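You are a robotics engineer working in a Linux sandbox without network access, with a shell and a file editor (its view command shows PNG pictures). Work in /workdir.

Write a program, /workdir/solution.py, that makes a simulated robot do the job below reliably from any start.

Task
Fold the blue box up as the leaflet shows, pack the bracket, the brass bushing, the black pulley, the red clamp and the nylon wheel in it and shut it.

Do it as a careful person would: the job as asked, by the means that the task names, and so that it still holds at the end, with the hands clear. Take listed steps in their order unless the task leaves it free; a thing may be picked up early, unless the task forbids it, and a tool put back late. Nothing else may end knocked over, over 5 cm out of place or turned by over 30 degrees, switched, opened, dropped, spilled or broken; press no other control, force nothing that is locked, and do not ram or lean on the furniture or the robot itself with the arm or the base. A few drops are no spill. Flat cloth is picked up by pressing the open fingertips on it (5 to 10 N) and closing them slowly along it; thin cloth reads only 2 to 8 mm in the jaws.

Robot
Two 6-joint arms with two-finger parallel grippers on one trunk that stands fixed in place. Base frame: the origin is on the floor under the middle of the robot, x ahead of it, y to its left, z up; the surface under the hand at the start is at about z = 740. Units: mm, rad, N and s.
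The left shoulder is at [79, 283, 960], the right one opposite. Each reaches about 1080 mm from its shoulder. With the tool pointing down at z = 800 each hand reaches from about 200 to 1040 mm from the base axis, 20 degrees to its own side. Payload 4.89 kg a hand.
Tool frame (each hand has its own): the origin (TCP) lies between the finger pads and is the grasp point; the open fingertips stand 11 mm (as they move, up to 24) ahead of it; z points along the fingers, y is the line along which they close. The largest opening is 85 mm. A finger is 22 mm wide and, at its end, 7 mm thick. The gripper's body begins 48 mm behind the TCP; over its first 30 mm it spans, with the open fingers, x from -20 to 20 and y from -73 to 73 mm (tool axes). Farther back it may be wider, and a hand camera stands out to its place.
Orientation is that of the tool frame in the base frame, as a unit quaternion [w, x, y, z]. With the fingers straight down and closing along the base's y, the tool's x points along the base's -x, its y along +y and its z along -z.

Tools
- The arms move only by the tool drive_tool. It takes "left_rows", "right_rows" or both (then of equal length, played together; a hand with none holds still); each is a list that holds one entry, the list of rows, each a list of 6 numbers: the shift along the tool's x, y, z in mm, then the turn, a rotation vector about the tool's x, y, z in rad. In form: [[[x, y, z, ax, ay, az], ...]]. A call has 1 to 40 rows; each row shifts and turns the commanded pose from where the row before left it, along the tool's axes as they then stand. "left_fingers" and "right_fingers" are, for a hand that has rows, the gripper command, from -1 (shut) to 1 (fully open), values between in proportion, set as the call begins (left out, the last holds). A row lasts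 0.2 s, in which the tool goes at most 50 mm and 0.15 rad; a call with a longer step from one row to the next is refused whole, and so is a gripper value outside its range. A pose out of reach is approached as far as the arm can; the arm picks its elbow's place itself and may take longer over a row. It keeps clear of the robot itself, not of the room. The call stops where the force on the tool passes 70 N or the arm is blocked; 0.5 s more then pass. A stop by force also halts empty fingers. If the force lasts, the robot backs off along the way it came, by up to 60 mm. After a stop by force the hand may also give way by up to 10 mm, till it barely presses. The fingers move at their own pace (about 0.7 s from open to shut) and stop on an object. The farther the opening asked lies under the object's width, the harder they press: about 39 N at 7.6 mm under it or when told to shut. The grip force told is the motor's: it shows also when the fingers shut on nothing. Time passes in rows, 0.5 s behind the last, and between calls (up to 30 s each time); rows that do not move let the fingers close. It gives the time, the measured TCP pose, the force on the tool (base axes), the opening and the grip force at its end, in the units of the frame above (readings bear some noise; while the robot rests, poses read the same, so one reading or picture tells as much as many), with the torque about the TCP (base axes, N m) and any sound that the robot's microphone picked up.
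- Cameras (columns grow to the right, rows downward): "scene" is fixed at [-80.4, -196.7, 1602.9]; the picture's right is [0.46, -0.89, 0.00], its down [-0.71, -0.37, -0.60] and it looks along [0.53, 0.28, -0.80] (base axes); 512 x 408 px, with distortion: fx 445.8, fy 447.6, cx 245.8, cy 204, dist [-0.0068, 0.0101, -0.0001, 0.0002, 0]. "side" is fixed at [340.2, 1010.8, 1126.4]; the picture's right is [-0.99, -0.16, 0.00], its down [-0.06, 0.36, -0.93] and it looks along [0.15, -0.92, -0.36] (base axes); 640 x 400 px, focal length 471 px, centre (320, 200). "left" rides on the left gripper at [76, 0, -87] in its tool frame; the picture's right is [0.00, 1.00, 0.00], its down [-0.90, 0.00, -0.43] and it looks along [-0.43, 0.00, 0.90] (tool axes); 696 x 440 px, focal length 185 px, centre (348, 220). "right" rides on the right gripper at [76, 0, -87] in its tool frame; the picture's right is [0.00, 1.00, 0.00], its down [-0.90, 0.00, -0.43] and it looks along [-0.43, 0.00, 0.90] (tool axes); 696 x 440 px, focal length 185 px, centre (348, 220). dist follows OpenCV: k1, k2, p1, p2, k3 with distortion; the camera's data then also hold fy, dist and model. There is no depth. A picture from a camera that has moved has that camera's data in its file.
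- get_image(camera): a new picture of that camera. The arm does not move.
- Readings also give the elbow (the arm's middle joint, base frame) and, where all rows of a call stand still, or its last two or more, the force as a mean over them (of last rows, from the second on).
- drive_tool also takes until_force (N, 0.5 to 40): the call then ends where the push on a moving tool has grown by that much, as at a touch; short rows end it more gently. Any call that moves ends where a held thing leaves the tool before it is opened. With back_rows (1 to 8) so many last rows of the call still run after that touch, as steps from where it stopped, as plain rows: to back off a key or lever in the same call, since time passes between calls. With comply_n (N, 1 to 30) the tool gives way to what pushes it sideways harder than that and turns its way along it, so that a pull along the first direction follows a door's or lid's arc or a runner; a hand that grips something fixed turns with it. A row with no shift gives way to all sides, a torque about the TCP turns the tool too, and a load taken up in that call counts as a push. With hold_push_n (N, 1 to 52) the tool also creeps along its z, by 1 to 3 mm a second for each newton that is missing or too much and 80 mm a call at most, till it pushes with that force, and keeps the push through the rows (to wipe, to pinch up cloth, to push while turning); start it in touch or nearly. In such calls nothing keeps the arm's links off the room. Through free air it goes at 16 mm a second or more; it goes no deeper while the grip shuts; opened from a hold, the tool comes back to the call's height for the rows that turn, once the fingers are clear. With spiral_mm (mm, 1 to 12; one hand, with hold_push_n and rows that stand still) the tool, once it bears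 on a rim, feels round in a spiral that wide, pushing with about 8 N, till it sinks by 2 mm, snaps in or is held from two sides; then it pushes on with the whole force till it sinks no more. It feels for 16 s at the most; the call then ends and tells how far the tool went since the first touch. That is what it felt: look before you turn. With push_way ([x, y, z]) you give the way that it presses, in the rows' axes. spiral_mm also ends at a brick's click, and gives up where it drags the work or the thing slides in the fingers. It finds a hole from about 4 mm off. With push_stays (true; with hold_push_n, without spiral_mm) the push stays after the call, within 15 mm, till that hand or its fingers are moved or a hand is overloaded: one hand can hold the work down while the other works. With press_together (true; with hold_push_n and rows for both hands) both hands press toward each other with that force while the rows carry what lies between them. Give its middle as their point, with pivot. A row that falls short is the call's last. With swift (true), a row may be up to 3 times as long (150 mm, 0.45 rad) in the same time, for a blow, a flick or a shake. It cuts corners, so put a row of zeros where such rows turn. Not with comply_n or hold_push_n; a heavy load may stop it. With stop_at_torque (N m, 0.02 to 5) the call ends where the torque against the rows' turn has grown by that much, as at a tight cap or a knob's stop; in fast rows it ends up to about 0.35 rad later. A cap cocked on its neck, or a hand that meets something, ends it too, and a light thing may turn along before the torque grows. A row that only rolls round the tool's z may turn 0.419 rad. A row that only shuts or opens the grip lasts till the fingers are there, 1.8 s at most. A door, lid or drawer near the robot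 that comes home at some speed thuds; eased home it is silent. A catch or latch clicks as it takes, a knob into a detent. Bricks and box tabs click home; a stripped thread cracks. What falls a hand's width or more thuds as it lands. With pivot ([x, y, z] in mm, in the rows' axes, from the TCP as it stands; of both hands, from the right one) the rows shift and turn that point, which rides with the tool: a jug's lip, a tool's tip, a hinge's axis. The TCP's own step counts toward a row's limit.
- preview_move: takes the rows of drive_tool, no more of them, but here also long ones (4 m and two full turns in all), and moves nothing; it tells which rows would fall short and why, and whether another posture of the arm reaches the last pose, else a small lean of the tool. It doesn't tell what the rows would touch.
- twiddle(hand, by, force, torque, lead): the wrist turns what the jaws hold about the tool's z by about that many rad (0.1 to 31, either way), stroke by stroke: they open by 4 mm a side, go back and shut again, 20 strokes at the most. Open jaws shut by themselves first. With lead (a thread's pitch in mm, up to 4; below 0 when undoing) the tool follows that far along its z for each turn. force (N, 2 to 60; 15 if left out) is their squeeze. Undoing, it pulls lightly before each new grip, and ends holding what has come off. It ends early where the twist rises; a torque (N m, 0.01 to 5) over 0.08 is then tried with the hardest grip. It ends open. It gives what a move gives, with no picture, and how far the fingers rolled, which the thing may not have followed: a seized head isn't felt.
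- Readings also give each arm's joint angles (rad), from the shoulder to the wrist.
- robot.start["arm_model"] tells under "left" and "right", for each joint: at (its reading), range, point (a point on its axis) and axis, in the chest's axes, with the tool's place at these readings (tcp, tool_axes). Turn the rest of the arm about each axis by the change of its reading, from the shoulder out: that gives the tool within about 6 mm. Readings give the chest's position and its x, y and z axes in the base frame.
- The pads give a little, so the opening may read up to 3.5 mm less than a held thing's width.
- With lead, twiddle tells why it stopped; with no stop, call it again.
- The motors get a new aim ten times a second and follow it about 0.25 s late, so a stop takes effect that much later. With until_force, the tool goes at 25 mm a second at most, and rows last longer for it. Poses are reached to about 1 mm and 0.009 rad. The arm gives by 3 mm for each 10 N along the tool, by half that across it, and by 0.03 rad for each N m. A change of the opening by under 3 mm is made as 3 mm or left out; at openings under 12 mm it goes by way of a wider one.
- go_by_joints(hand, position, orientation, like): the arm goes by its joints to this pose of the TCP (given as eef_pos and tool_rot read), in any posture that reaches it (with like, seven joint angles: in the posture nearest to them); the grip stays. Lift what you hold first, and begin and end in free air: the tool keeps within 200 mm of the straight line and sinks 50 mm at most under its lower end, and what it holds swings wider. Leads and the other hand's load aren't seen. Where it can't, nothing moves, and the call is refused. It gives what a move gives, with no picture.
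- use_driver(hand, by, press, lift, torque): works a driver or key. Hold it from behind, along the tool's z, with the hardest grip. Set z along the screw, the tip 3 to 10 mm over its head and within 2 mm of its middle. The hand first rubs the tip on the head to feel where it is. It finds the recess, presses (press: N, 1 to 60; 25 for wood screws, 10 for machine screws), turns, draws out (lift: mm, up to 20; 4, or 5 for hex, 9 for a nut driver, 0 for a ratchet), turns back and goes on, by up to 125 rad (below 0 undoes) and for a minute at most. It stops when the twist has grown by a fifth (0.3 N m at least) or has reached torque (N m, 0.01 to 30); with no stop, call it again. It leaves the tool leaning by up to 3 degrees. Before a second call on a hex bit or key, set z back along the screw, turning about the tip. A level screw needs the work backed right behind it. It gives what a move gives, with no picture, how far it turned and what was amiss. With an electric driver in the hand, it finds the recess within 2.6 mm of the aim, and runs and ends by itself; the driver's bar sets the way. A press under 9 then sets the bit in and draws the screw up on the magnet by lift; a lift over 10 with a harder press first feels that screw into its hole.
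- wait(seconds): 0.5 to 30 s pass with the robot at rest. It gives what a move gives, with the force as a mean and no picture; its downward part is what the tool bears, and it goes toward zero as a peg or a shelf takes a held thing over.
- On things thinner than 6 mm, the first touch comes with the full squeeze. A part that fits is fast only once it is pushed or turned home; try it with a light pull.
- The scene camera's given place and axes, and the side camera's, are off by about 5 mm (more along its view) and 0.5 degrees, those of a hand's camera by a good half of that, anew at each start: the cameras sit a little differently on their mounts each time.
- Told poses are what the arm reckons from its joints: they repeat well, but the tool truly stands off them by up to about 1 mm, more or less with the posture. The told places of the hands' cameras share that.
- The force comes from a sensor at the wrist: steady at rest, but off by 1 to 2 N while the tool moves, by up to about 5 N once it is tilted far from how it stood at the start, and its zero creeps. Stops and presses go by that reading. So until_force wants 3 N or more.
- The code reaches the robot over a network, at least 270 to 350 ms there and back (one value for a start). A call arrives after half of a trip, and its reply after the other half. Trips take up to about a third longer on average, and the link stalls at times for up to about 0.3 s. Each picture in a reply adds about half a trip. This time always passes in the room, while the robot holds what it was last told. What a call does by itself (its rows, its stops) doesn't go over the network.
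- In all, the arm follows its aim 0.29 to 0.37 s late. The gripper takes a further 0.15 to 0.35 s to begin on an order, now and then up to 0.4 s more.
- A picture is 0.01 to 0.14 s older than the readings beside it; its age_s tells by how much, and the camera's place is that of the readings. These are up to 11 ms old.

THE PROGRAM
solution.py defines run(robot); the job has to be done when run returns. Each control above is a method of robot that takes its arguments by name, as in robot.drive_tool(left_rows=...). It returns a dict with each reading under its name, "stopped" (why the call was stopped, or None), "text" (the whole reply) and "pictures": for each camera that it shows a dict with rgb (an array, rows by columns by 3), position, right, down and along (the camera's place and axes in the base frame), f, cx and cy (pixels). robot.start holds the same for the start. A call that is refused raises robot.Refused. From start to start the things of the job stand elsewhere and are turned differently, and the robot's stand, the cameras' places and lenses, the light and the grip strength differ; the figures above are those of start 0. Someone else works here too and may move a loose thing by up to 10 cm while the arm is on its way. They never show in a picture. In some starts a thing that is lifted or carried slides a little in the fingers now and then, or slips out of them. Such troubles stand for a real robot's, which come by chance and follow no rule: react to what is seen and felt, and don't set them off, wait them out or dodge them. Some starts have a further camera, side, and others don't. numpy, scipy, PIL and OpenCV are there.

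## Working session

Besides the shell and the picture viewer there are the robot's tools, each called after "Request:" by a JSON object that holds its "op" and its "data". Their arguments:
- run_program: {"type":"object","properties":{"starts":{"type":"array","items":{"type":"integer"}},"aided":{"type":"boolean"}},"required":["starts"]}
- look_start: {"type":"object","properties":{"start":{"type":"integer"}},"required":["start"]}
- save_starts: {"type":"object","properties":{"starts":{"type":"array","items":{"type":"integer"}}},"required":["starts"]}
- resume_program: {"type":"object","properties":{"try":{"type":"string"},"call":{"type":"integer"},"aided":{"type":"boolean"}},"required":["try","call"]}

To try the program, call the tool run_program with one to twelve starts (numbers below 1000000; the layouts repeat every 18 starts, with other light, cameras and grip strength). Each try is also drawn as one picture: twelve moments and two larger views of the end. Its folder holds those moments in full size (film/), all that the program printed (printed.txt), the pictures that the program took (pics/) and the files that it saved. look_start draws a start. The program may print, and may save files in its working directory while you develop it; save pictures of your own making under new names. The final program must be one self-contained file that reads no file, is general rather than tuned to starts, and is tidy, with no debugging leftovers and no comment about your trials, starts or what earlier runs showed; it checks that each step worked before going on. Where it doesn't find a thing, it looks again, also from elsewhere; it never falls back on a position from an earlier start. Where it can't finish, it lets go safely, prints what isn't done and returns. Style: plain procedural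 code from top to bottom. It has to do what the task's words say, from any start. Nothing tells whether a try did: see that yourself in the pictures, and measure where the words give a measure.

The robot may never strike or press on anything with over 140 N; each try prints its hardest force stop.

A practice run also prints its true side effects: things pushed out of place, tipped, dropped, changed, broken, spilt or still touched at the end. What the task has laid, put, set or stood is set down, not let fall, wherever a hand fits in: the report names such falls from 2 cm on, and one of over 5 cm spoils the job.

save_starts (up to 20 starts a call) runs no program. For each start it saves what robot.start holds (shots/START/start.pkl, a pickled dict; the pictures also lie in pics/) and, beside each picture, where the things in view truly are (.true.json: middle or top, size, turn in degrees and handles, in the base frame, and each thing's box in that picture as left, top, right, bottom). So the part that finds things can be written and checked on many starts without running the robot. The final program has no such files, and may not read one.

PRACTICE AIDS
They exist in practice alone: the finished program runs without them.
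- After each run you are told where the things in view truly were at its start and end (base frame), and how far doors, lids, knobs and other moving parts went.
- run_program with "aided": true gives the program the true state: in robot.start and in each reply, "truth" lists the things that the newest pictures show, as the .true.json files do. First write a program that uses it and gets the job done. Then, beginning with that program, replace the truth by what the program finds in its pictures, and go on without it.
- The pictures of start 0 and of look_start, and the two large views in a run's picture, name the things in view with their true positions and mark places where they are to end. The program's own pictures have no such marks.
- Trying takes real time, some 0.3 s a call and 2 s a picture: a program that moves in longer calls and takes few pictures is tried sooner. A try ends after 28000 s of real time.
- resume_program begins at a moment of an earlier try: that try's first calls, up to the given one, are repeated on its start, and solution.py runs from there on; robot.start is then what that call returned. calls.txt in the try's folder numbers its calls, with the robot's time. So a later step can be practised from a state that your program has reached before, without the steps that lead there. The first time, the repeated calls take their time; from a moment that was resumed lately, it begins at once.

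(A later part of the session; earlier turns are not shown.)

```bash
cd /workdir; cat src/e_room.py
```

```text
# ---------------------------------------------------------------- looking round
# Where a camera looks straight down from (x, y, z, yaw): a first round, and one for what that didn't show.
VIEWPOINTS = (
    {'left': [(520, 330, 1150, 60), (640, 200, 1150, 0), (560, 100, 1150, -90)],
     'right': [(520, -100, 1150, -60), (620, -100, 1150, 0), (560, 60, 1150, 90)]},
    {'left': [(480, 180, 1130, -40), (720, 160, 1200, 30)],
     'right': [(700, -250, 1150, -30), (680, -150, 1170, 60), (460, -220, 1100, 20)]},
)


def look_round(viewpoints):
    views = []
    for hand, points in viewpoints.items():
        park(OTHER[hand], hand)
        for *position, yaw in points:
            axes = rz(yaw) @ ry(25) @ DOWN
            views.append(look(hand, (position - axes @ CAMERA, axes)))
    park('right')
    return views


def locate_box(views, step=8):
    pose = climb(lambda pose: box_score(views, pose, job.folds), job.pose, [step, step, 0, step / 4], 3)[0]
    pose, agreeing = fit_box(views, pose)
    if agreeing < 25:
        raise Trouble('the box is not where it was')
    job.pose = pose


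def survey():
    """Find the box and every part; the first time also the table, and how the cameras sit on their mounts."""
    for viewpoints in VIEWPOINTS:
        views = look_round(viewpoints)
        if job.room is None:
            job.pose, agreeing = fit_box(views, find_blank(views, TABLE_HEIGHT), calibrate=True)
            if agreeing < 200:
                continue
            map_table(views)
        locate_box(views, step=24)
        if viewpoints is VIEWPOINTS[0]:
            job.places = {name: job.places[name] for name in job.packed}
        for name in PARTS:
            place = None if name in job.places else find_part(views, name, (job.inside > 6) & (job.room > 8))
            if place is not None:
                job.places[name] = place
        if len(job.places) == len(PARTS):
            return
    raise Trouble('not found: ' + ', '.join(name for name in PARTS if name not in job.places))


def inspect(hand, y, *creases):
    """Look at the box from above, locate it anew and measure the named creases."""
    rise(hand, 130)
    park(OTHER[hand])
    views = [look(hand, at((56, y, 215), DOWN, TCP))]
    for name in creases:
        job.folds[name] = fold_angle(views, name, np.arange(0, 115, 6))
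    locate_box(views)
    for name in creases:
        job.folds[name] = fold_angle(views, name, np.clip(job.folds[name] + np.arange(-9, 10), 0, 120))


def calibrate():
    """Look at the flat blank from several heights and sides, to learn exactly how each camera sits on its mount."""
    views = []
    for hand, y in (('left', 130), ('right', -20)):
        park(OTHER[hand])
        side = OUTWARD[hand]
        views += [look(hand, at((x, y, z), axes, TCP)) for x, z, axes in (
            (56, 215, DOWN), (30, 90, rz(-80 * side) @ DOWN), (20, 150, rz(60 * side) @ ry(25) @ DOWN),
            (30, 90, DOWN))]
    job.pose = fit_box(views, job.pose, calibrate=True)[0]


# ---------------------------------------------------------------- taking and setting down parts
def clearance(points, name):
    """How far points on the table lie from the other parts."""
    return np.min([np.linalg.norm(points - place[:2], axis=-1) - PARTS[other].length / (2 if PARTS[other].round else 1.75)
                   for other, place in job.places.items() if other != name], axis=0)


def best_grip(hand, name, place, leans=(0,), turnable=False):
    """The yaw and lean in reach that keep the hand clearest when it takes a part at this place, or None."""
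    part, grips = PARTS[name], []
    half = (part.length if part.round else part.width) / 2 + 16
    for yaw in np.arange(-180, 180, 10) if part.round or turnable else (place[2], place[2] + 180):
        fingers, links, lens = (place[:2] + np.array(points) @ rz(yaw)[:2, :2].T for points in (
            [(x, y) for x in (-11, 0, 11) for y in (-half, half)], [(0, -73), (0, 73)], [(-100, 0), (45, 0)]))
        walls = np.abs(np.abs(base_to_box(job.pose, np.c_[links, [0, 0]]))[:, :2].max(1) - 85).min()
        merit = (4 * min(clearance(fingers, name).min(), read_map(job.room, fingers).min(), 8)
                 + min(read_map(job.room, links).min(), walls if job.locked else 25, 25)
                 + min(read_map(job.room, lens).min(), 25) - abs(wrap(yaw - job.pose[3])) / 20)
        for lean in leans:
            radius, middle = wrist_place(hand, over(place, 0, rz(yaw) @ ry(lean) @ DOWN))
            if NEAREST < radius < FARTHEST and abs(wrap(yaw - middle)) < 160 and links[:, 0].min() > BODY_FRONT:
                grips.append((merit - 3 * abs(lean), yaw, lean))
    return max(grips)[1:] if grips else None


def holding(name, place, height, grip):
    """The tool pose that holds a part with its foot so high over a place."""
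    yaw, lean = grip
    return over(place, height + 5 + 11 * abs(sin(lean)), rz(yaw) @ ry(lean) @ DOWN, (0, 0, tip_ahead(PARTS[name].width)))


def way_round(hand, start, end):
    """A point to go by, so that the way from one place to another keeps clear of bulky things and in reach."""
    points = np.vstack([(start[:2] + end[:2]) / 2, GRID[::8, ::8].reshape(-1, 2)])
    share = np.linspace(0, 1, 12)[:, None, None]
    ways = np.concatenate([place[:2] + (points - place[:2]) * share for place in (start, end)])
    radius = np.linalg.norm(ways - job.base[hand], axis=2)
    tight = np.maximum(np.maximum(100 - read_map(job.room, ways), NEAREST + 10 - radius), 0).mean(0)
    length = np.linalg.norm(points - start[:2], axis=1) + np.linalg.norm(points - end[:2], axis=1)
    return points[np.argmin(length * (1 + tight / 8))]


def take(hand, name, leans=(0,)):
    """Look at a part from close by, grip it and lift it a little. Returns the grip's yaw and lean."""
    part = PARTS[name]
    park(OTHER[hand])
    rise(hand, 160)
    shift = np.inf
    for _ in range(4):
        place = job.places[name]
        grip = best_grip(hand, name, place, leans)
        if grip is None:
            raise Trouble(f'the {name} is out of reach')
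        if shift < 8:
            break
        rise(hand, 100)
        detour = way_round(hand, job.aim[hand][0], place)
        view = look(hand, holding(name, detour, 130, (grip[0], 0)), holding(name, place, 130, grip),
                    holding(name, place, 55, grip))
        for other in [name] + [other for other in PARTS if other not in job.packed and other != name]:
            near = np.linalg.norm(GRID - job.places[other][:2], axis=2) < (130 if other == name else 30)
            seen = find_part([view], other, near & (job.inside > 0) & (job.room > 8))
            if seen is not None:
                job.places[other] = seen
            elif other == name:
                raise Trouble(f'the {name} is not where it was')
        shift = np.linalg.norm(job.places[name][:2] - place[:2])
    travel(hand, holding(name, place, 55, grip), holding(name, place, 25, grip),
           opening=(part.length if part.round else part.width) + 18, rest=2)
    descend(hand, holding(name, place, 0, grip))
    move(hand, opening=0, rest=4)
    job.held = hand, name
    travel(hand, holding(name, place, 28, grip), step=15)
    check_grip()
    return grip


def check_grip():
    hand, name = job.held
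    if job.reply[hand + '_grip_width'] < 12:
        job.held = None
        raise Trouble(f'the {name} is not in the fingers')


def set_down():
    """Lower the held part until it stands, let go and rise."""
    hand, name = job.held
    position, axes = job.aim[hand]
    if job.reply[hand + '_grip_width'] >= 12:
        move(hand, (position - UP * (height_of(hand, SHUT_TIP) + 2), axes), step=4, until_force=4)
    job.held = None
    move(hand, opening=job.reply[hand + '_grip_width'] + 12, rest=4)
    rise(hand, 100)


def put_aside(name, spots):
    """Carry a part to the nearest of the spots on the map that has room for it."""
    leans = (0, 12, -12, 24, -24)
    hand = 'right' if best_grip('right', name, job.places[name], leans) else 'left'
    grip = take(hand, name, leans)
    start = job.places[name]
    crowded = np.maximum(50 - clearance(GRID, name), 0) + np.maximum(100 - job.room, 0) + np.maximum(50 - job.inside, 0)
    cost = np.linalg.norm(GRID - start[:2], axis=2) + 12 * crowded
    reach = FARTHEST - 20 + WRIST_BEHIND * abs(sin(grip[1]))
    cost[~spots | (np.linalg.norm(GRID - job.base[hand], axis=2) > reach)] = np.inf
    spot = GRID[np.unravel_index(cost.argmin(), cost.shape)]
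    turned = best_grip(hand, name, spot, grip[1:], turnable=True)
    if turned is None or np.isinf(cost.min()):
        raise Trouble(f'no place to put the {name}')
    travel(hand, holding(name, way_round(hand, start, spot), 28, grip), holding(name, spot, 28, turned),
           holding(name, spot, 8, turned), step=30)
    check_grip()
    set_down()
    job.places[name] = np.array([*spot, start[2] + turned[0] - grip[0]])


# ---------------------------------------------------------------- making room
# In the box frame: where fingers must find the table, the rim of what blank and fingers sweep, where the wrists go.
TOUCHED = [(x * side, y) for side in (-1, 1) for x, y in ((152, -48), (152, 48), (140, 200), (140, 266),
                                                          (48, -204), (48, 353))]
SWEPT = np.array([(x * side, y) for side in (-1, 1) for x, y in (
    (52, -222), (90, -195), (142, -145), (160, -100), (170, -50), (170, 0), (170, 50), (160, 120), (158, 195),
    (160, 270), (130, 310), (75, 345), (52, 372))[::side]], float)
WRISTS = {'left': [(-157, 0), (157, 0), (-145, 233), (145, 233), (0, 359), (86, 390), (86, -100), (0, 200)],
          'right': [(0, -209), (125, -120), (-125, -120), (30, 100), (56, 40), (0, -300)]}


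def choose_place():
    """The pose for the blank that leaves the widest margins to table edge, obstacles and the arms' limits."""
    middles = np.stack(np.meshgrid(np.arange(340, 760, 4), np.arange(-160, 300, 8)), -1).reshape(-1, 1, 2)
    parts = np.array([place[:2] for place in job.places.values()])
    choices = []
    for yaw in range(-48, 49, 3):
        axes = rz(yaw)[:2, :2]
        margins = [read_map(job.inside, middles + TOUCHED @ axes.T), read_map(job.room, middles + SWEPT @ axes.T) - 4]
        for hand, points in WRISTS.items():
            radius = np.linalg.norm(middles + points @ axes.T - job.base[hand], axis=2)
            margins += [radius - NEAREST, FARTHEST - 25 - radius]
        x, y = np.moveaxis((parts - middles) @ axes, 2, 0)
        cost = (np.maximum(22 - np.hstack(margins).min(1), 0) ** 2 + 20 * ((np.abs(x) < 200) & (y > -255)).sum(1)
                + 0.1 * np.linalg.norm(middles[:, 0] - job.pose[:2], axis=1) + abs(yaw) / 2 + abs(yaw - job.pose[3]) / 2)
        choices.append((cost.min(), *middles[cost.argmin(), 0], job.pose[2], yaw))
    return np.array(min(choices)[1:])


def slide_path():
    """Poses of the box from where it is to its place, first away from any obstacle that it would graze."""
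    rim = np.vstack([face for face in panel_faces({}, 500 * UP).values()])
    rim = np.vstack([rim, (rim + np.roll(rim, 1, 0)) / 2])
    goal = np.array([*job.goal[:2], job.pose[2], job.pose[3] + wrap(job.goal[3] - job.pose[3])])
    count = int(max(np.linalg.norm((goal - job.pose)[:2]) / 12, abs(goal[3] - job.pose[3]) / 2)) + 2
    paths = []
    for away in range(0, 81, 16):
        first = np.array([*box_to_base(job.pose, (-away, 0, 0)), job.pose[3]])
        path = np.vstack([np.linspace(job.pose, first, away // 8 + 1)[:-1], np.linspace(first, goal, count)])
        room = min(read_map(job.room, box_to_base(pose, rim)).min() for pose in path[away // 8 + 1:])
        paths.append((min(room, 16) - away / 100, away, path))
    return max(paths, key=lambda choice: choice[0])[2]


def slide_box():
    """Press on base and lid with the shut fingers and slide the box towards its place."""
    x = max((0, 40, -40), key=lambda x: min(read_map(job.inside, box_to_base(job.pose, (x, 240, 0))), 50) - abs(x) / 9)
    fingers = {'left': (np.array([x, 240, CARD]), ry(15) @ DOWN, (-11, 0, 24)),
               'right': (np.array([0, -20, CARD]), DOWN, SHUT_TIP)}
    park('left', 'right')
    for hand, (point, axes, tip) in fingers.items():
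        travel(hand, at(point + 150 * UP, axes, tip), at(point + 30 * UP, axes, tip), opening=0)
        descend(hand, at(point + 6 * UP, axes, tip))
        press(hand, 10)
    paths = {hand: [] for hand in fingers}
    for pose in slide_path():
        for hand, (position, axes) in job.aim.items():
            paths[hand].append((box_to_base(pose, base_to_box(job.pose, position)), rz(pose[3] - job.pose[3]) @ axes))
    job.pose[2] += height_of('right', SHUT_TIP) - CARD
    job.felt = True
    play(paths)
    job.pose[[0, 1, 3]] = job.goal[[0, 1, 3]]
    rise('left', 40)
    rise('right', 40)
    park('right')
    locate_box([look('left', at((56, 100, 260), DOWN, TCP))], step=24)


def off_place():
    return np.linalg.norm((job.pose - job.goal)[:2]) + 4 * abs(wrap(job.pose[3] - job.goal[3]))


def make_room():
    """Put aside the parts that are in the way or out of the packing hand's reach, and slide the box to its place."""
    if job.goal is None:
        job.goal = choose_place()
    flat = not job.folds.get('back wall')
    rim = np.c_[SWEPT, np.zeros(len(SWEPT))]
    zone = distance_to(draw(job.room.shape, [cells(box_to_base(pose, rim)) for pose in slide_path()]) > 0)
    ahead = (GRID - job.goal[:2]) @ rz(job.goal[3])[:2, 1] < 0
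    reach = np.linalg.norm(GRID - job.base['right'], axis=2)
    spots = (zone > 50) & ahead & (reach > NEAREST + 40) & (reach < FARTHEST - 40) & (job.inside > 25) & (job.room > 50)
    spots &= GRID[..., 0] > BODY_FRONT + 80
    for name in sorted(set(PARTS) - job.packed, key=lambda name: (not PARTS[name].round, name)):
        place = job.places[name]
        in_way = read_map(zone, place) < PARTS[name].length / 2 + 8 or not read_map(ahead, place)
        if flat and in_way or best_grip('right', name, place) is None:
            put_aside(name, spots)
    for _ in range(4):
        if not flat or job.felt and off_place() < 10:
            return
        slide_box()
    if off_place() > 20:
        raise Trouble('the box does not slide to its place')
```

```bash
cd /workdir; cat src/f_fold.py; cat dev/debug.py
```

```text
# ---------------------------------------------------------------- folding
def hold(hand, x, y, force, height=CARD):
    """Hold the box down with shut fingers, the hand leaning out to its own side."""
    side = OUTWARD[hand]
    axes, tip = rx(-30 * side) @ rz(-90 * side) @ DOWN, (11, 0, 24)
    park(OTHER[hand])
    rise(hand, 160)
    travel(hand, at((x, y, 160), axes, tip), at((x, y, height + 25), axes, tip), opening=0)
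    descend(hand, at((x, y, height + 3), axes, tip))
    press(hand, force, stays=True)
    if abs(height_of(hand, tip) - height) > 6:
        raise Trouble('the holding hand missed the box')


def across(name, middle, opening, camera_outside=True):
    """Poses for working a crease with the side faces of both fingers, by their distance from it and their height."""
    _, crease, way, _ = PANELS[name]
    hinge, way = np.array([crease[0], crease[1] or middle, 0]), np.array([*way, 0])
    axes = rz(np.degrees(np.arctan2(way[1], way[0])) + 180 * camera_outside) @ DOWN
    tip = (-11 if camera_outside else 11, 0, tip_ahead(opening))
    return lambda distance, height: at(hinge + way * distance + UP * height, axes, tip)


def find_table(hand, spot, distance, opening):
    """Set the fingertips on the table beside the card. Returns their height there."""
    travel(hand, spot(distance, 160), spot(distance, 30), opening=opening)
    descend(hand, spot(distance, 4))
    press(hand, 4, rows=7)
    height = height_of(hand, (0, 0, tip_ahead(opening)))
    if not -2.5 < height < 2:
        raise Trouble('the fingers did not find the table beside the card')
    return height - 0.1


def lift_edge(hand, spot, length, opening):
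    """Raise a flat panel by pushing on its edge: once to start the crease, then again from below."""
    table = find_table(hand, spot, length + 5, opening)
    move(hand, *(spot(length + gap, table) for gap in (1, -4.5, -9, -9)),
         *(spot(length * cos(angle) - 9, table + length * sin(angle)) for angle in (6.5, 13, 19.5, 26)), rest=0)
    move(hand, spot(length + 3, table + length * sin(26)), spot(length + 3, table + 4),
         *(spot(length + gap, table + 1) for gap in (2, 2, -2.5, -6)),
         *(spot((length - 6) * cos(angle), min(table + 1 + length * (sin(angle) - sin(7)), length - 12))
           for angle in range(15, 66, 8)), rest=0)


# For each panel that is bent over the blank: who holds where, its length, the fingers' opening and their radius,
# how far and how long it is bent, and the angles between which it has to stay when let go.
CREASES = {
    'left side': ('right', (48, -15), 49, 85, 38, 153, 12, (82, 97)),
    'right side': ('right', (-55, -35), 49, 85, 38, 153, 12, (82, 97)),
    'left wing': ('right', (42, 215), 41.5, 60, 31, 163, 6, (89, 104)),
    'right wing': ('right', (-45, 195), 41.5, 60, 31, 163, 6, (89, 104)),
    'flap': ('right', (0, 180), 44, 85, 33, 125, 0, (55, 85)),
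}


def crease(name):
    """Bend a panel well past upright, so that it springs back to where it is needed."""
    holder, place, length, opening, radius, bend, seconds, (least, _) = CREASES[name]
    hand, middle = OTHER[holder], 0 if 'side' in name else 233
    spot = across(name, middle, opening, camera_outside=not name.startswith('right'))
    for _ in range(3):
        if job.folds.get(name, 0) >= least:
            return
        hold(holder, *place, 40)
        if job.folds.get(name, 0) < 40:
            lift_edge(hand, spot, length, opening)
        else:
            bend = min(bend + (least + 4 - job.folds[name]) * 1.5, 175)
            travel(hand, spot(length, 160), spot(length, 25), opening=opening)
        move(hand, *(spot(radius * cos(angle) + 1.4 * sin(angle), radius * sin(angle) + 1.4 * (1 - cos(angle)))
                     for angle in [*np.arange(80, bend, 10), bend]), rest=2)
        if seconds:
            job.robot.wait(seconds=seconds)
        travel(hand, spot(-10, radius - 1), spot(25, radius - 1), spot(25, 80), step=20)
        rise(hand, 160)
        inspect(hand, 60 + middle / 2, name)
    if job.folds[name] < least:
        raise Trouble(f'the {name} does not stay up')


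def swing_ear(hand, name, axes):
    """Sweep an ear round the corner of its side wall with the shut fingers, and stand that wall up again."""
    x, y = np.sign(PANELS[name][3][0])
    wall = job.folds[PANELS[name][0]]
    hinge = np.array([x * (91.5 + 15 * cos(wall)), y * 83.5, 0])

    def behind(angle, height=15):
        along, ahead = np.array([-x * sin(angle), y * cos(angle), 0]), np.array([-x * cos(angle), -y * sin(angle), 0])
        thickness = 1.4 + 11 * abs(ahead @ axes[:, 0]) + 6.5 * abs(ahead @ axes[:, 1])
        return at(hinge + 36 * along - ahead * thickness + UP * height, axes)

    def beside(gap, height):
        return at((x * (99.4 + gap), y * 40, height), axes)

    travel(hand, behind(-42, 130), behind(-42, 80), opening=0)
    move(hand, behind(-42, 25), step=15)
    move(hand, *map(behind, np.linspace(-42, 155, 12)))
    job.robot.wait(seconds=3)
    travel(hand, *map(behind, (120, 85, 75)), behind(75, 80))
    if not job.locked:
        travel(hand, beside(22, 80), *(beside(gap, 30) for gap in (22, 6, -1.5, -1.5, 8)), beside(10, 80))
    rise(hand, 130)


def fold_ears(end):
    """Turn in both ears at the front or the back."""
    holder, y = ('left', 64) if end == 'front' else ('right', -20)
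    hand, ears = OTHER[holder], [f'{side} {end} ear' for side in ('right', 'left')]
    hold(holder, 0, y, 35)
    for name in ears:
        if job.folds.get(name, 0) < 45:
            swing_ear(hand, name, rz(-90 * OUTWARD[hand]) @ DOWN)
    inspect(hand, 0, *ears)
    for name in ears:
        job.folds[name] = 85 if job.folds[name] > 28 else 0
    if not all(job.folds[name] for name in ears):
        raise Trouble(f'a {end} ear still sticks out')


def roll_front_wall():
    """Raise the front wall, roll the inner wall over the ears and push it home."""
    spot = across('front wall', 0, FULL_OPENING)
    hold('left', 0, 74, 40)
    if job.folds.get('front wall', 0) < 25:
        table = find_table('right', spot, 111.5, FULL_OPENING)
        move('right', *(spot(distance, table) for distance in (107.5, 103, 99.5, 99.5)),
             *(spot(52.5 + 47 * cos(angle), table + 54 * sin(angle)) for angle in np.linspace(7.6, 38, 5)))
        move('right', spot(109.5, 30), spot(109.5, table + 4), spot(108.5, table + 1))
        move('right', spot(103.5, table + 1), spot(100.5, table + 2),
             *(spot(98 * cos(angle), 98 * sin(angle) - 5) for angle in np.linspace(12.5, 50, 7)), rest=0)
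        move('right', spot(30, 70), spot(0, 72), step=12)
    else:
        travel('right', spot(75, 160), spot(75, 30), opening=FULL_OPENING)
        move('right', spot(25, 30), spot(3, 40), spot(3, 60), spot(0, 72), step=10)
    job.folds.update({'front wall': 60, 'wall top': 50, 'inner wall': 50})
    arc = [(angle, 22 + angle / 12) for angle in (10, 20, 30, 30, 40, 50, 60, 60, 70, 80, 90, 90)]
    move('right', *(spot(1.4 * cos(angle) - radius * sin(angle), 50.4 + radius * cos(angle) + 1.4 * sin(angle))
                    for angle, radius in arc))
    move('right', spot(-44, 50), spot(-52, 45), spot(-53, 35), spot(-51, 22), step=5)
    press('left', 50, rows=3, stays=True)
    move('right', *(at((0, y, z), rx(-15) @ rz(90) @ DOWN, (11, 0, 11)) for y, z in ((-48, 14), (-58, 9))), step=3)
    for force in (15, 22, 30):
        press('right', force, way=-rz(job.pose[3])[:, 1], rows=8)
    position, axes = job.aim['right']
    travel('right', *((position + rz(job.pose[3]) @ (0, 28, z), axes) for z in (3, 90)), step=15)
    inspect('right', 0, 'front wall')


def lock_front_wall():
    """Fold the front wall and press its tabs into their slots."""
    clicks = job.clicks
    if job.folds.get('front wall', 0) < 80:
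        roll_front_wall()
    if job.folds['front wall'] < 80:
        raise Trouble('the front wall does not stay up')
    axes = rz(90) @ DOWN
    for x in (0, -50, 50):
        if x == 0 or job.clicks < clicks + 2:
            travel('right', at((x, -83, 110), axes), at((x, -83, 62), axes), opening=0)
            for force in (8, 28):
                press('right', force)
            rise('right', 110)
    job.folds.update({name: 90 for name in ('wall top', 'inner wall', 'left front ear', 'right front ear')})
    inspect('right', 0, 'front wall', 'left side', 'right side')
    if job.folds['front wall'] < 85:
        raise Trouble('the front wall is not locked')
    job.folds['front wall'] = 90
    job.locked = {'front wall', 'wall top', 'inner wall', 'left side', 'right side'}


def raise_back_wall():
    """Take the lid by a wing and crease the back wall upright. It springs half way back, leaving the box open."""
    x = 87.5 + 29 * cos(job.folds['right wing'])

    def pinch(angle, back=0):
        axes = rx(angle - 50) @ rz(90) @ DOWN
        return at((x, 86.5, 1.4) + rx(angle) @ (0, 118, 30.6) - back * axes[:, 2], axes, TCP)

    hold('right', 0, -83, 25, height=52)
    start = job.folds.get('back wall', 0)
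    travel('left', at((x, 290, 190), rx(-50) @ rz(90) @ DOWN, TCP), pinch(start, 60), opening=34)
    move('left', pinch(start), step=20)
    move('left', opening=0, rest=4)
    try:
        move('left', *map(pinch, np.arange(90, start, -5)[::-1]))
        job.robot.wait(seconds=5)
        move('left', *map(pinch, range(85, 44, -5)))
    finally:
        move('left', opening=30, rest=4)
        position, axes = job.aim['left']
        travel('left', (position - 80 * axes[:, 2], axes))
    inspect('right', 0, 'back wall')
    if job.folds['back wall'] < 25:
        raise Trouble('the back wall does not stay up')


# ---------------------------------------------------------------- packing and shutting
def pack(name):
    """Carry a part low to the front of the box, lift it over the wall and stand it in its place."""
    grip = take('right', name)
    start, slot = job.places[name], box_to_base(job.pose, (*PARTS[name].slot, 0))
    detour = way_round('right', start, slot)
    if np.linalg.norm(detour - job.pose[:2]) < 190:
        detour = job.pose[:2] + (start[:2] - job.pose[:2]) * min(190 / np.linalg.norm(start[:2] - job.pose[:2]), 1)
    outside = job.pose[:2] + (detour - job.pose[:2]) * min(190 / np.linalg.norm(detour - job.pose[:2]), 1)
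    square = job.pose[3], 0
    travel('right', holding(name, detour, 28, grip), holding(name, outside, 28, grip),
           holding(name, outside, 64, grip), holding(name, slot, 64, square), step=30)
    check_grip()
    travel('right', holding(name, slot, 28, square), step=20)
    set_down()
    inside = (np.abs((GRID - job.pose[:2]) @ rz(job.pose[3])[:2, :2]) < 75).all(2)
    for pose in (holding(name, slot, 100, square), at((56, 0, 215), DOWN, TCP)):
        place = find_part([look('right', pose)], name, inside)
        if place is not None:
            job.places[name] = place
            job.packed.add(name)
            return
    raise Trouble(f'the {name} is not seen in the box')


def on_lid(elevation, along, above):
    """A point by its distance along the lid from the top of the upright back wall, and above the lid."""
    return (0, 86.5, 50.9) + rx(-elevation) @ (0, -along, above)


def lower_lid():
    """One hand brings the lid over; the other's open fingers bend the flap in and lead it behind the front wall."""
    upright, opening = rz(-90) @ DOWN, 70
    leaning, corner = rx(-40) @ upright, (-11, 0, 24)

    def behind_wall(angle):
        return at((0, 88 + 212.5 * cos(angle), 212.5 * sin(angle) - 25), upright, corner)

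    def behind_lid(elevation, along=75):
        slide = 22 * (elevation < 40)
        return at(on_lid(elevation, along - slide, 1.4) - slide * leaning[:, 0], leaning, corner)

    def astride(elevation, along, back=0):
        axes = rx(22.2 - elevation) @ DOWN
        return at(on_lid(elevation, along, -25) - back * axes[:, 2], axes, (0, -opening / 2, tip_ahead(opening)))

    def backstop(y, z):
        return at((0, y, z), rx(-30) @ upright, corner)

    start = min(job.folds['back wall'], 45) - 5
    hold('right', 0, -83, 15, height=52)
    y, z = 116 + 212.5 * cos(start), 212.5 * sin(start) - 27
    travel('left', at((0, y, 230), upright, corner), at((0, y, z), upright, corner), opening=0)
    move('left', *map(behind_wall, np.arange(90, start - 1, -5)[::-1]))
    move('left', behind_lid(90, 135), behind_lid(90), step=20)
    move('left', *map(behind_lid, range(85, 47, -5)))
    travel('right', at((0, -120, 90), rx(30) @ rz(90) @ DOWN, (11, 0, 24)))
    travel('right', at((0, -160, 200), rx(-4) @ DOWN, (0, -opening / 2, tip_ahead(opening))), opening=opening)
    move('left', *map(behind_lid, (45, 40, 35, 30, 28)))
    move('right', astride(28, 188, 60), astride(28, 188), astride(25, 188), step=20)
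    move('left', backstop(110, 100), backstop(105, 38), backstop(88, 38), step=20)
    move('right', astride(25, 155), step=5)
    move('right', *(astride(elevation, 155) for elevation in (22, 19, 17, 17, 15, 13.5, 12)), step=5)
    move('right', astride(12, 190), step=8)
    move('right', *(astride(elevation, 190) for elevation in (9, 6, 3, 1, 1, 0, -1)), step=8)
    travel('right', astride(-1, 190, 50), step=15)
    travel('left', backstop(130, 60))


def lid_angle():
    """Measure the lid's crease from both sides, after giving it time to spring open."""
    park('left')
    rise('right', 230)
    job.robot.wait(seconds=5)
    views = [look('right', at((x, -40, 240), DOWN, TCP)) for x in (-60, 90)]
    job.folds.update({'back wall': 88, 'flap': 88})
    job.folds['lid'] = fold_angle(views, 'lid', np.arange(0, 97, 3))
    locate_box(views)
    job.folds['lid'] = fold_angle(views, 'lid', np.arange(0, 97, 1))
    return job.folds['lid']


def shut_lid():
    if job.folds.get('lid', 0) < 75:
        inspect('right', 0)
        lower_lid()
    else:
        hold('right', 0, -60, 10, height=52)
    if lid_angle() < 88:
        raise Trouble('the lid stands open')


# ---------------------------------------------------------------- the job
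STEPS = [
    ('measuring the cameras', calibrate),
    ('folding the left side', crease, 'left side'),
    ('folding the right side', crease, 'right side'),
    ('turning in the front ears', fold_ears, 'front'),
    ('locking the front wall', lock_front_wall),
    ('turning in the back ears', fold_ears, 'back'),
    ('creasing the left wing', crease, 'left wing'),
    ('creasing the right wing', crease, 'right wing'),
    ('creasing the flap', crease, 'flap'),
    ('raising the back wall', raise_back_wall),
    *((f'packing the {name}', pack, name) for name in sorted(PARTS, key=lambda name: not PARTS[name].round)),
    ('shutting the lid', shut_lid),
]


def withdraw():
    """Set down what is held, back the fingers out of the work and take both hands aside."""
    for _ in range(2):
        try:
            if job.held:
                set_down()
            for hand in ('right', 'left'):
                rise(hand, 200)
            park('right', 'left')
            return
        except Trouble as trouble:
            print(f'While withdrawing: {trouble}')


def run(robot):
    job.__dict__.update(
        robot=robot, reply=robot.start, pose=np.array([0.0, 0.0, TABLE_HEIGHT, 0.0]), goal=None, felt=False,
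        folds={}, locked=set(), places={}, packed=set(), held=None, clicks=0, room=None, inside=None,
        trim={hand: np.zeros(7) for hand in OTHER},
        base={hand: np.array(robot.start['arm_model'][hand]['point'][0][:2]) for hand in OTHER})
    job.aim = {hand: reading(hand) for hand in OTHER}
    for hand in OTHER:
        rise(hand, 290)
    surveyed = False
    for number, (title, step, *arguments) in enumerate(STEPS):
        for _ in range(4):
            try:
                if not surveyed:
                    survey()
                    make_room()
                    surveyed = True
                step(*arguments)
                break
            except Trouble as trouble:
                print(f'While {title}: {trouble}')
                withdraw()
                surveyed = False
        else:
            print('Not done: ' + ', '.join(left[0] for left in STEPS[number:]))
            return
    withdraw()
    print('The box is folded, packed and shut.')


# ---- development logging
import traceback as _tb, pickle as _pk
np.set_printoptions(precision=1, suppress=True, linewidth=220)
_f = open('log.txt', 'w', buffering=1); _T = {}; _n = [0]
def L(*a): print(*a, file=_f)
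def _where(): return '>'.join(f.name for f in _tb.extract_stack() if f.name in globals() and f.name not in ('run', 'move', 'play', 'drive', 'travel', '_where', 'wrap') and not f.name.startswith('_'))
class _R:
    def __init__(s, r): s.r = r; s.start = r.start; s.Refused = r.Refused
    def wait(s, **k): _n[0] += 1; return s.r.wait(**k)
    def drive_tool(s, **k):
        _n[0] += 1; r = job.reply = s.r.drive_tool(**k)
        for h in OTHER:
            if h + '_rows' in k:
                p, R = reading(h); w = r[h + '_grip_width']
                L(f"#{_n[0]} {r['t']:.0f}s {_where()} {h[0].upper()}", base_to_box(job.pose, p + R[:, 2] * tip_ahead(w)), 'F', np.array(r[h + '_wrist_force']) @ rz(job.pose[3]), 'w', w, r['stopped'] or '', r.get('heard') or '', 'SHORT' if 'out of reach' in r['text'] else '')
        return r
    def get_image(s, **k):
        _n[0] += 1; g = s.r.get_image(**k); t = g.get('truth') or []
        for x in t['things'] if isinstance(t, dict) else t: _T[x['name']] = x
        L(f'#{_n[0]} PIC', k['camera'], _where()); return g
def _truth():
    b = _T.get('blue box')
    if not b: return ''
    return f"err {job.pose[[0, 1, 3]] - [*b['centre'][:2], b['yaw']]} true " + ' '.join(f"{''.join(w[0] for w in k[9:].split())}={v['now']:.0f}" for k, v in _T.items() if k.startswith('blue box') and abs(v.get('now', 0)) > 1.5)
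def _after(name, text):
    f = globals()[name]
    def _g(*a, **k):
        try: return f(*a, **k)
        finally: L('==', name, *[x for x in a if isinstance(x, str)], text(*a))
    globals()[name] = _g
_pose = lambda *a: f"{job.pose} {_truth()}"
_after('inspect', lambda h, y, *c: f"{[job.folds.get(n) for n in c]} {_pose()}")
_after('lid_angle', lambda: f"{job.folds.get('lid')} {_pose()}")
_after('slide_box', lambda: f"goal {job.goal} {_pose()}")
_after('survey', lambda: f"{_pose()} {job.places}")
_after('calibrate', lambda: f"{_pose()} {job.trim}")
_after('take', lambda h, n, *a: f"{job.places.get(n)}")
STEPS[0] = (STEPS[0][0], calibrate)
_run = run
def run(robot):
    try: _run(_R(robot))
    finally: _pk.dump({k: v for k, v in job.__dict__.items() if k not in ('robot', 'reply')}, open('job.pkl', 'wb'))
```

```bash
cd /workdir; ls runs/038_start1 runs/038_start14; cat runs/038_start1/printed.txt; cat runs/038_start14/printed.txt; grep -n -B14 -A4 -i "force on\|passed\|70 N" runs/038_start1/log.txt | cut -c1-200 | head -120
```

```text
runs/038_start1:
calls.txt
film
film.png
job.pkl
log.txt
pics
printed.txt
solution.py

runs/038_start14:
calls.txt
film
film.png
job.pkl
log.txt
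pics
printed.txt
solution.py
While folding the left side: stopped in row 4 (right hand): the force on the tool passed its limit at 70 N (the readings are from after the stop); the commanded pose is now the measured one
While turning in the front ears: stopped in row 10 (left hand): the force on the tool passed its limit at 70 N (the readings are from after the stop); the commanded pose is now the measured one
The box is folded, packed and shut.
While measuring the cameras: the box does not slide to its place
While folding the left side: stopped in row 4 (right hand): the force on the tool passed its limit at 70 N (the readings are from after the stop); the commanded pose is now the measured one
While packing the nylon wheel: the nylon wheel is not in the fingers
The box is folded, packed and shut.
14-#14 33s survey>look_round>look R [ 647.3 -100.2  289. ] F [0.3 1.9 1.4] w 85.2   
15-#15 PIC right survey>look_round>look
16-#16 38s survey>look_round>look R [559.9  87.3 288.9] F [ 1.1 -0.3  1.9] w 85.2   
17-#17 PIC right survey>look_round>look
18-#18 42s survey>look_round>park R [ 479.  -500.2  329.2] F [0.1 0.3 0.2] w 85.2   
19-== survey [433.2 171.6 741.1   0.7] err [ 0.2  0.6 -0.3] true  {'red clamp': array([444., -86.,  70.]), 'brass bushing': array([359., -71.,   0.]), 'black pulley': array([ 377.5, -136.5,    0. ]), 
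20-#19 48s make_room>put_aside>take>look R [ -59.3 -306.9   71.6] F [0.  0.2 0.6] w 85.2   
21-#20 PIC right make_room>put_aside>take>look
22-#21 50s make_room>put_aside>take R [ -59.5 -308.7   33.4] F [0.2 0.1 0.5] w 62.0   
23-#22 53s make_room>put_aside>take>descend R [ -59.9 -309.2    8.5] F [-0.  -0.1  0.5] w 62.0   
24-#23 55s make_room>put_aside>take R [ -59.9 -309.2    5.3] F [-0.2 -0.2  0.6] w 43.2   
25-#24 57s make_room>put_aside>take R [ -59.8 -309.    33.5] F [-0.1  0.2 -0.9] w 43.2   
26-== take right black pulley [ 377. -138.    0.]
27-#25 59s make_room>put_aside R [-152.9 -301.9   13.4] F [-0.1  0.2 -0.2] w 43.2   
28:#26 61s make_room>put_aside>set_down R [-152.7 -301.9    4.9] F [-0.  -0.1  1.3] w 43.2 stopped in row 5 (right hand): the force on the tool changed by as much as was asked; the commanded pose now 
29-#27 63s make_room>put_aside>set_down R [-152.8 -301.9    6.8] F [-0.  -0.2  0.5] w 54.8   
30-#28 64s make_room>put_aside>set_down>rise R [-152.5 -301.7  104.7] F [ 0.1 -0.4  0. ] w 54.8   
31-#29 66s make_room>put_aside>take>rise R [-152.8 -301.9  163.4] F [ 0.2  0.3 -0.3] w 54.8   
32-#30 69s make_room>put_aside>take>look R [ -77.9 -242.8   72.7] F [0.  0.  0.8] w 84.8   
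33-#31 PIC right make_room>put_aside>take>look
34-#32 72s make_room>put_aside>take R [ -77.2 -243.2   33.7] F [-0.1 -0.1  0.3] w 50.0   
35-#33 74s make_room>put_aside>take>descend R [ -77.6 -243.5    8.4] F [-0.1  0.3  0.3] w 50.0   
36-#34 76s make_room>put_aside>take R [ -77.6 -243.5    5.5] F [-0.3  0.1  0.8] w 22.4   
37-#35 78s make_room>put_aside>take R [ -77.3 -243.4   33.1] F [ 0.4  0.5 -0.8] w 22.4   
38-== take right brass bushing [358.5 -72.5   0. ]
39-#36 80s make_room>put_aside R [-180.2 -237.3   13.1] F [ 0.3  0.3 -0.4] w 22.4   
40:#37 82s make_room>put_aside>set_down R [-180.3 -237.3    5.1] F [0.4 0.1 0.6] w 22.4 stopped in row 4 (right hand): the force on the tool changed by as much as was asked; the commanded pose now lie
41-#38 84s make_room>put_aside>set_down R [-180.3 -237.3    6.1] F [ 0.2 -0.2  0. ] w 34.4   
42-#39 86s make_room>put_aside>set_down>rise R [-180.4 -237.5  101.1] F [ 0.1 -0.3  0. ] w 34.4   
43-#40 87s make_room>put_aside>take>rise R [-180.2 -237.4  161.4] F [0.1 0.1 0.1] w 34.4   
44-#41 90s make_room>put_aside>take>look R [  44.3 -366.4   71.7] F [ 0.4 -0.1  0.5] w 84.8   
45-#42 PIC right make_room>put_aside>take>look
46-#43 92s make_room>put_aside>take R [  45.8 -367.7   32.5] F [-0.2  0.1  0.7] w 54.0   
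47-#44 95s make_room>put_aside>take>descend R [  45.7 -367.7    7.3] F [-0.5 -0.5  0.3] w 54.0   
48-#45 97s make_room>put_aside>take R [  45.7 -367.7    4.7] F [-0.5 -0.3  0.7] w 36.0   
49-#46 99s make_room>put_aside>take R [  45.6 -367.6   32.3] F [-0.2  0.2 -0.6] w 36.0   
50-== take right nylon wheel [ 483.  -194.5    0. ]
51-#47 101s make_room>put_aside R [   5.7 -449.1   12.7] F [-0.2  0.1 -0.1] w 36.0   
52:#48 102s make_room>put_aside>set_down R [   5.9 -449.     4.7] F [-0.2 -0.3  0.3] w 36.0 stopped in row 4 (right hand): the force on the tool changed by as much as was asked; the commanded pose now
53-#49 105s make_room>put_aside>set_down R [   5.9 -449.     6.5] F [-0.2 -0.2  0.4] w 48.8   
54-#50 106s make_room>put_aside>set_down>rise R [   5.7 -448.9  103.1] F [ 0.1  0.2 -0.2] w 48.8   
55-#51 108s make_room>put_aside>take>rise R [   5.7 -448.8  162.8] F [ 0.2  0.3 -0.1] w 48.8   
56-#52 112s make_room>put_aside>take>look R [   8.2 -257.8   73.1] F [0.  0.4 0.8] w 85.2   
57-#53 PIC right make_room>put_aside>take>look
58-#54 115s make_room>put_aside>take R [   8.2 -259.1   31.9] F [0.1 0.2 0.4] w 44.4   
59-#55 117s make_room>put_aside>take>descend R [   8.7 -259.     7. ] F [ 0.3 -0.4  0.4] w 44.4   
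60-#56 119s make_room>put_aside>take R [   8.7 -259.     5.2] F [ 0.2 -0.3  0.5] w 26.0   
61-#57 121s make_room>put_aside>take R [   8.4 -259.2   33.1] F [-0.  -0.1 -1. ] w 26.0   
62-== take right red clamp [445.  -87.5  68. ]
63-#58 125s make_room>put_aside R [ -62.8 -435.2   13.3] F [0.2 0.3 0.1] w 26.0   
64:#59 126s make_room>put_aside>set_down R [ -62.1 -435.1    5. ] F [0.1 0.2 0.4] w 26.0 stopped in row 4 (right hand): the force on the tool changed by as much as was asked; the commanded pose now li
65-#60 128s make_room>put_aside>set_down R [ -62.4 -435.1    6.1] F [0.  0.2 0.2] w 38.4   
66-#61 130s make_room>put_aside>set_down>rise R [ -62.4 -435.3  101.4] F [ 0.2 -0.3 -0.4] w 38.4   
67-#62 132s make_room>slide_box>park>rise R [ -62.8 -434.4  161.8] F [ 0.   0.2 -0.6] w 38.4   
68-#63 134s make_room>slide_box>park R [  39.4 -672.4  315.5] F [-0.4  0.5 -0.1] w 38.4   
--
144-#131 292s calibrate>look R [ 30.3 -19.8  79.2] F [ 0.1 -0.3  0.8] w 85.2   
145-#132 PIC right calibrate>look
146-#133 298s calibrate>look R [ 17.9 -15.8 140.9] F [ 0.2  1.  -0.3] w 85.2   
147-#134 PIC right calibrate>look
148-#135 302s calibrate>look R [ 30.2 -19.6  79.5] F [ 0.  -0.4  0.1] w 85.2   
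149-#136 PIC right calibrate>look
150-== calibrate [475.4  -5.1 739.7  13.7] err [-0.6  0.9 -0.3] true  {'left': array([ 2.4, -1.3, -0.7,  0. ,  0.1,  0.1,  0.1]), 'right': array([-0.2, -1.5,  3.2,  0.2, -0.3,  0.1, -0.4])}
151-#137 304s crease>hold>rise R [ 30.5 -19.7 173. ] F [ 0.2 -0.4  0. ] w 85.2   
152-#138 309s crease>hold R [48.  -4.7 34. ] F [-1.1 -0.7 -0.6] w 0.0   
153-#139 311s crease>hold>descend R [48.2 -4.7 11.7] F [-1.1 -0.3 -0.1] w 0.0   
154-#140 314s crease>hold>press R [48.4 -4.8  7.9] F [-11.3  -0.7  40.6] w 0.0   
155-#141 319s crease>lift_edge>find_table L [-156.9   -0.8   30.6] F [-0.   0.3 -0.9] w 85.2   
156-#142 321s crease>lift_edge>find_table>descend L [-157.2   -0.6    5.2] F [ 0.8  0.7 -0.4] w 85.2   
157-#143 324s crease>lift_edge>find_table>press L [-156.7   -0.5    0.4] F [0.2 3.4 4.7] w 85.6   
158:#144 325s crease>lift_edge L [-148.5    0.1    0.1] F [ 0.7 -0.2 -0.5] w 85.2 stopped in row 4 (right hand): the force on the tool passed its limit at 70 N (the readings are from after the stop); 
159-#145 328s withdraw>rise R [  48.3 -118.2  196.7] F [-1.2 -0.2 -1.1] w 0.0   
160-#146 330s withdraw>rise L [-148.2   -0.8  213.1] F [ 0.5  0.4 -0.7] w 85.2   
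161-#147 335s withdraw>park R [-112.4 -482.   317.7] F [0.1 0.4 0.6] w 0.0   
162-#148 339s withdraw>park L [122.3 489.7 329.4] F [ 0.3  0.3 -0.6] w 85.2   
--
172-#158 363s survey>look_round>look R [ 144.3 -132.   287.5] F [1.  1.6 1.3] w 85.2   
173-#159 PIC right survey>look_round>look
174-#160 368s survey>look_round>look R [103.9  68.9 289.7] F [ 1.4 -0.6  1.5] w 85.2   
175-#161 PIC right survey>look_round>look
176-#162 373s survey>look_round>park R [-112.5 -482.7  331.6] F [0.3 0.2 0.2] w 85.2   
177-== survey [479.4  -2.8 739.7  13.5] err [-0.6  1.2 -0.5] true  {'red clamp': array([ 374., -263.,    0.]), 'brass bushing': array([255., -66.,   0.]), 'black pulley': array([ 283., -131.,    0.]),
178-#163 378s make_room>put_aside>take>look R [-233.6   -9.6   71.7] F [ 0.3 -0.2  0.1] w 85.2   
179-#164 PIC right make_room>put_aside>take>look
180-#165 380s make_room>put_aside>take R [-231.2  -11.1   32.9] F [ 0.1 -0.4  0.9] w 50.4   
181-#166 383s make_room>put_aside>take>descend R [-231.7  -11.2    8. ] F [ 0.1 -0.2  0.5] w 50.4   
182-#167 385s make_room>put_aside>take R [-231.7  -11.3    4.9] F [-0.1 -0.3  0.2] w 23.2   
183-#168 387s make_room>put_aside>take R [-231.7  -11.2   32.7] F [ 0.5 -0.3 -0.9] w 23.2   
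184-== take right brass bushing [257.  -67.5   0. ]
185-#169 388s make_room>put_aside R [-232.4  -11.6   12.4] F [ 0.2 -0.3 -0.2] w 23.2   
186:#170 390s make_room>put_aside>set_down R [-231.9  -11.6    4.7] F [ 0.2 -0.   0.7] w 23.2 stopped in row 4 (right hand): the force on the tool changed by as much as was asked; the commanded pose n
187-#171 392s make_room>put_aside>set_down R [-232.   -11.6    5.7] F [ 0.2 -0.1  0.9] w 35.2   
188-#172 394s make_room>put_aside>set_down>rise R [-232.9  -11.2  101.1] F [ 0.2 -0.3 -0.2] w 35.2   
189-#173 396s make_room>slide_box>park>rise R [-232.6  -10.5  161.3] F [ 0.2 -0.  -0.8] w 35.2   
190-#174 399s make_room>slide_box>park R [-116.8 -483.8  317.8] F [0.  0.  0.1] w 35.2   
--
231-#213 513s crease>lift_edge L [124.3   0.4  37.1] F [5.5 0.5 0.4] w 85.2   
232-#214 516s crease L [73.2 -0.2 24.4] F [ 7.8  2.6 10.1] w 85.6   
233-#216 532s crease L [127.5   0.1  78.8] F [ 0.4  0.1 -1. ] w 84.8   
234-#217 534s crease>rise L [128.3   0.2 172.1] F [ 0.5  0.5 -0.5] w 84.8   
235-#218 536s crease>inspect>park>rise R [ -54.7 -113.1  145.2] F [-1.  -0.  -1.8] w 0.0   
236-#219 541s crease>inspect>park R [-120.3 -478.4  316.1] F [ 0.5  0.3 -0.3] w 0.0   
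237-#220 544s crease>inspect>look L [ 55.9  59.6 204.6] F [ 0.5  0.4 -0.1] w 84.8   
238-#221 PIC left crease>inspect>look
239-== inspect left right side [86.0] [482.7  -6.6 740.   14.3] err [-0.3  0.4  0.3] true rbe=-13 rs=87 rfe=-13 ls=85 lbe=-8
240-#222 549s fold_ears>hold L [-0.1 55.  33.9] F [ 2.2 -1.  -1. ] w 0.0   
241-#223 551s fold_ears>hold>descend L [ 0.1 55.  11.7] F [ 2.6 -1.1 -0.8] w 0.0   
242-#224 553s fold_ears>hold>press L [ 0.5 55.1  7.4] F [-2.1  0.6 33.9] w 0.0   
243-#225 557s fold_ears>swing_ear R [ 126.5 -100.4   81.2] F [ 0.1 -0.   0. ] w 0.0   
244-#226 559s fold_ears>swing_ear R [ 126.6 -100.4   26. ] F [ 0.6 -0.1  0.2] w 0.0   
245:#227 562s fold_ears>swing_ear R [  61.5 -102.4   20.2] F [ 0.1 -0.3 -0.5] w 0.0 stopped in row 10 (left hand): the force on the tool passed its limit at 70 N (the readings are from after the stop)
246-#228 564s withdraw>rise R [  59.8 -102.7  201. ] F [ 0.4 -0.1 -1. ] w 0.0   
247-#229 566s withdraw>rise L [ -1.3 169.3 199.5] F [ 2.4 -1.2 -1.5] w 0.0   
248-#230 570s withdraw>park R [-124.1 -475.6  318.7] F [0.5 0.6 0.2] w 0.0   
249-#231 574s withdraw>park L [123.1 491.9 316.9] F [ 0.5  0.1 -1.1] w 0.0   
--
461-#434 1120s raise_back_wall>inspect>rise R [  -0.2 -116.   119.9] F [-1.1  0.5 -1.7] w 0.0   
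462-#435 1124s raise_back_wall>inspect>park L [ 99.2 496.9 317.5] F [ 0.9 -0.5 -0.9] w 30.0   
463-#436 1128s raise_back_wall>inspect>look R [ 55.9   0.6 204.9] F [ 0.3 -0.1 -0.6] w 85.2   
464-#437 PIC right raise_back_wall>inspect>look
```

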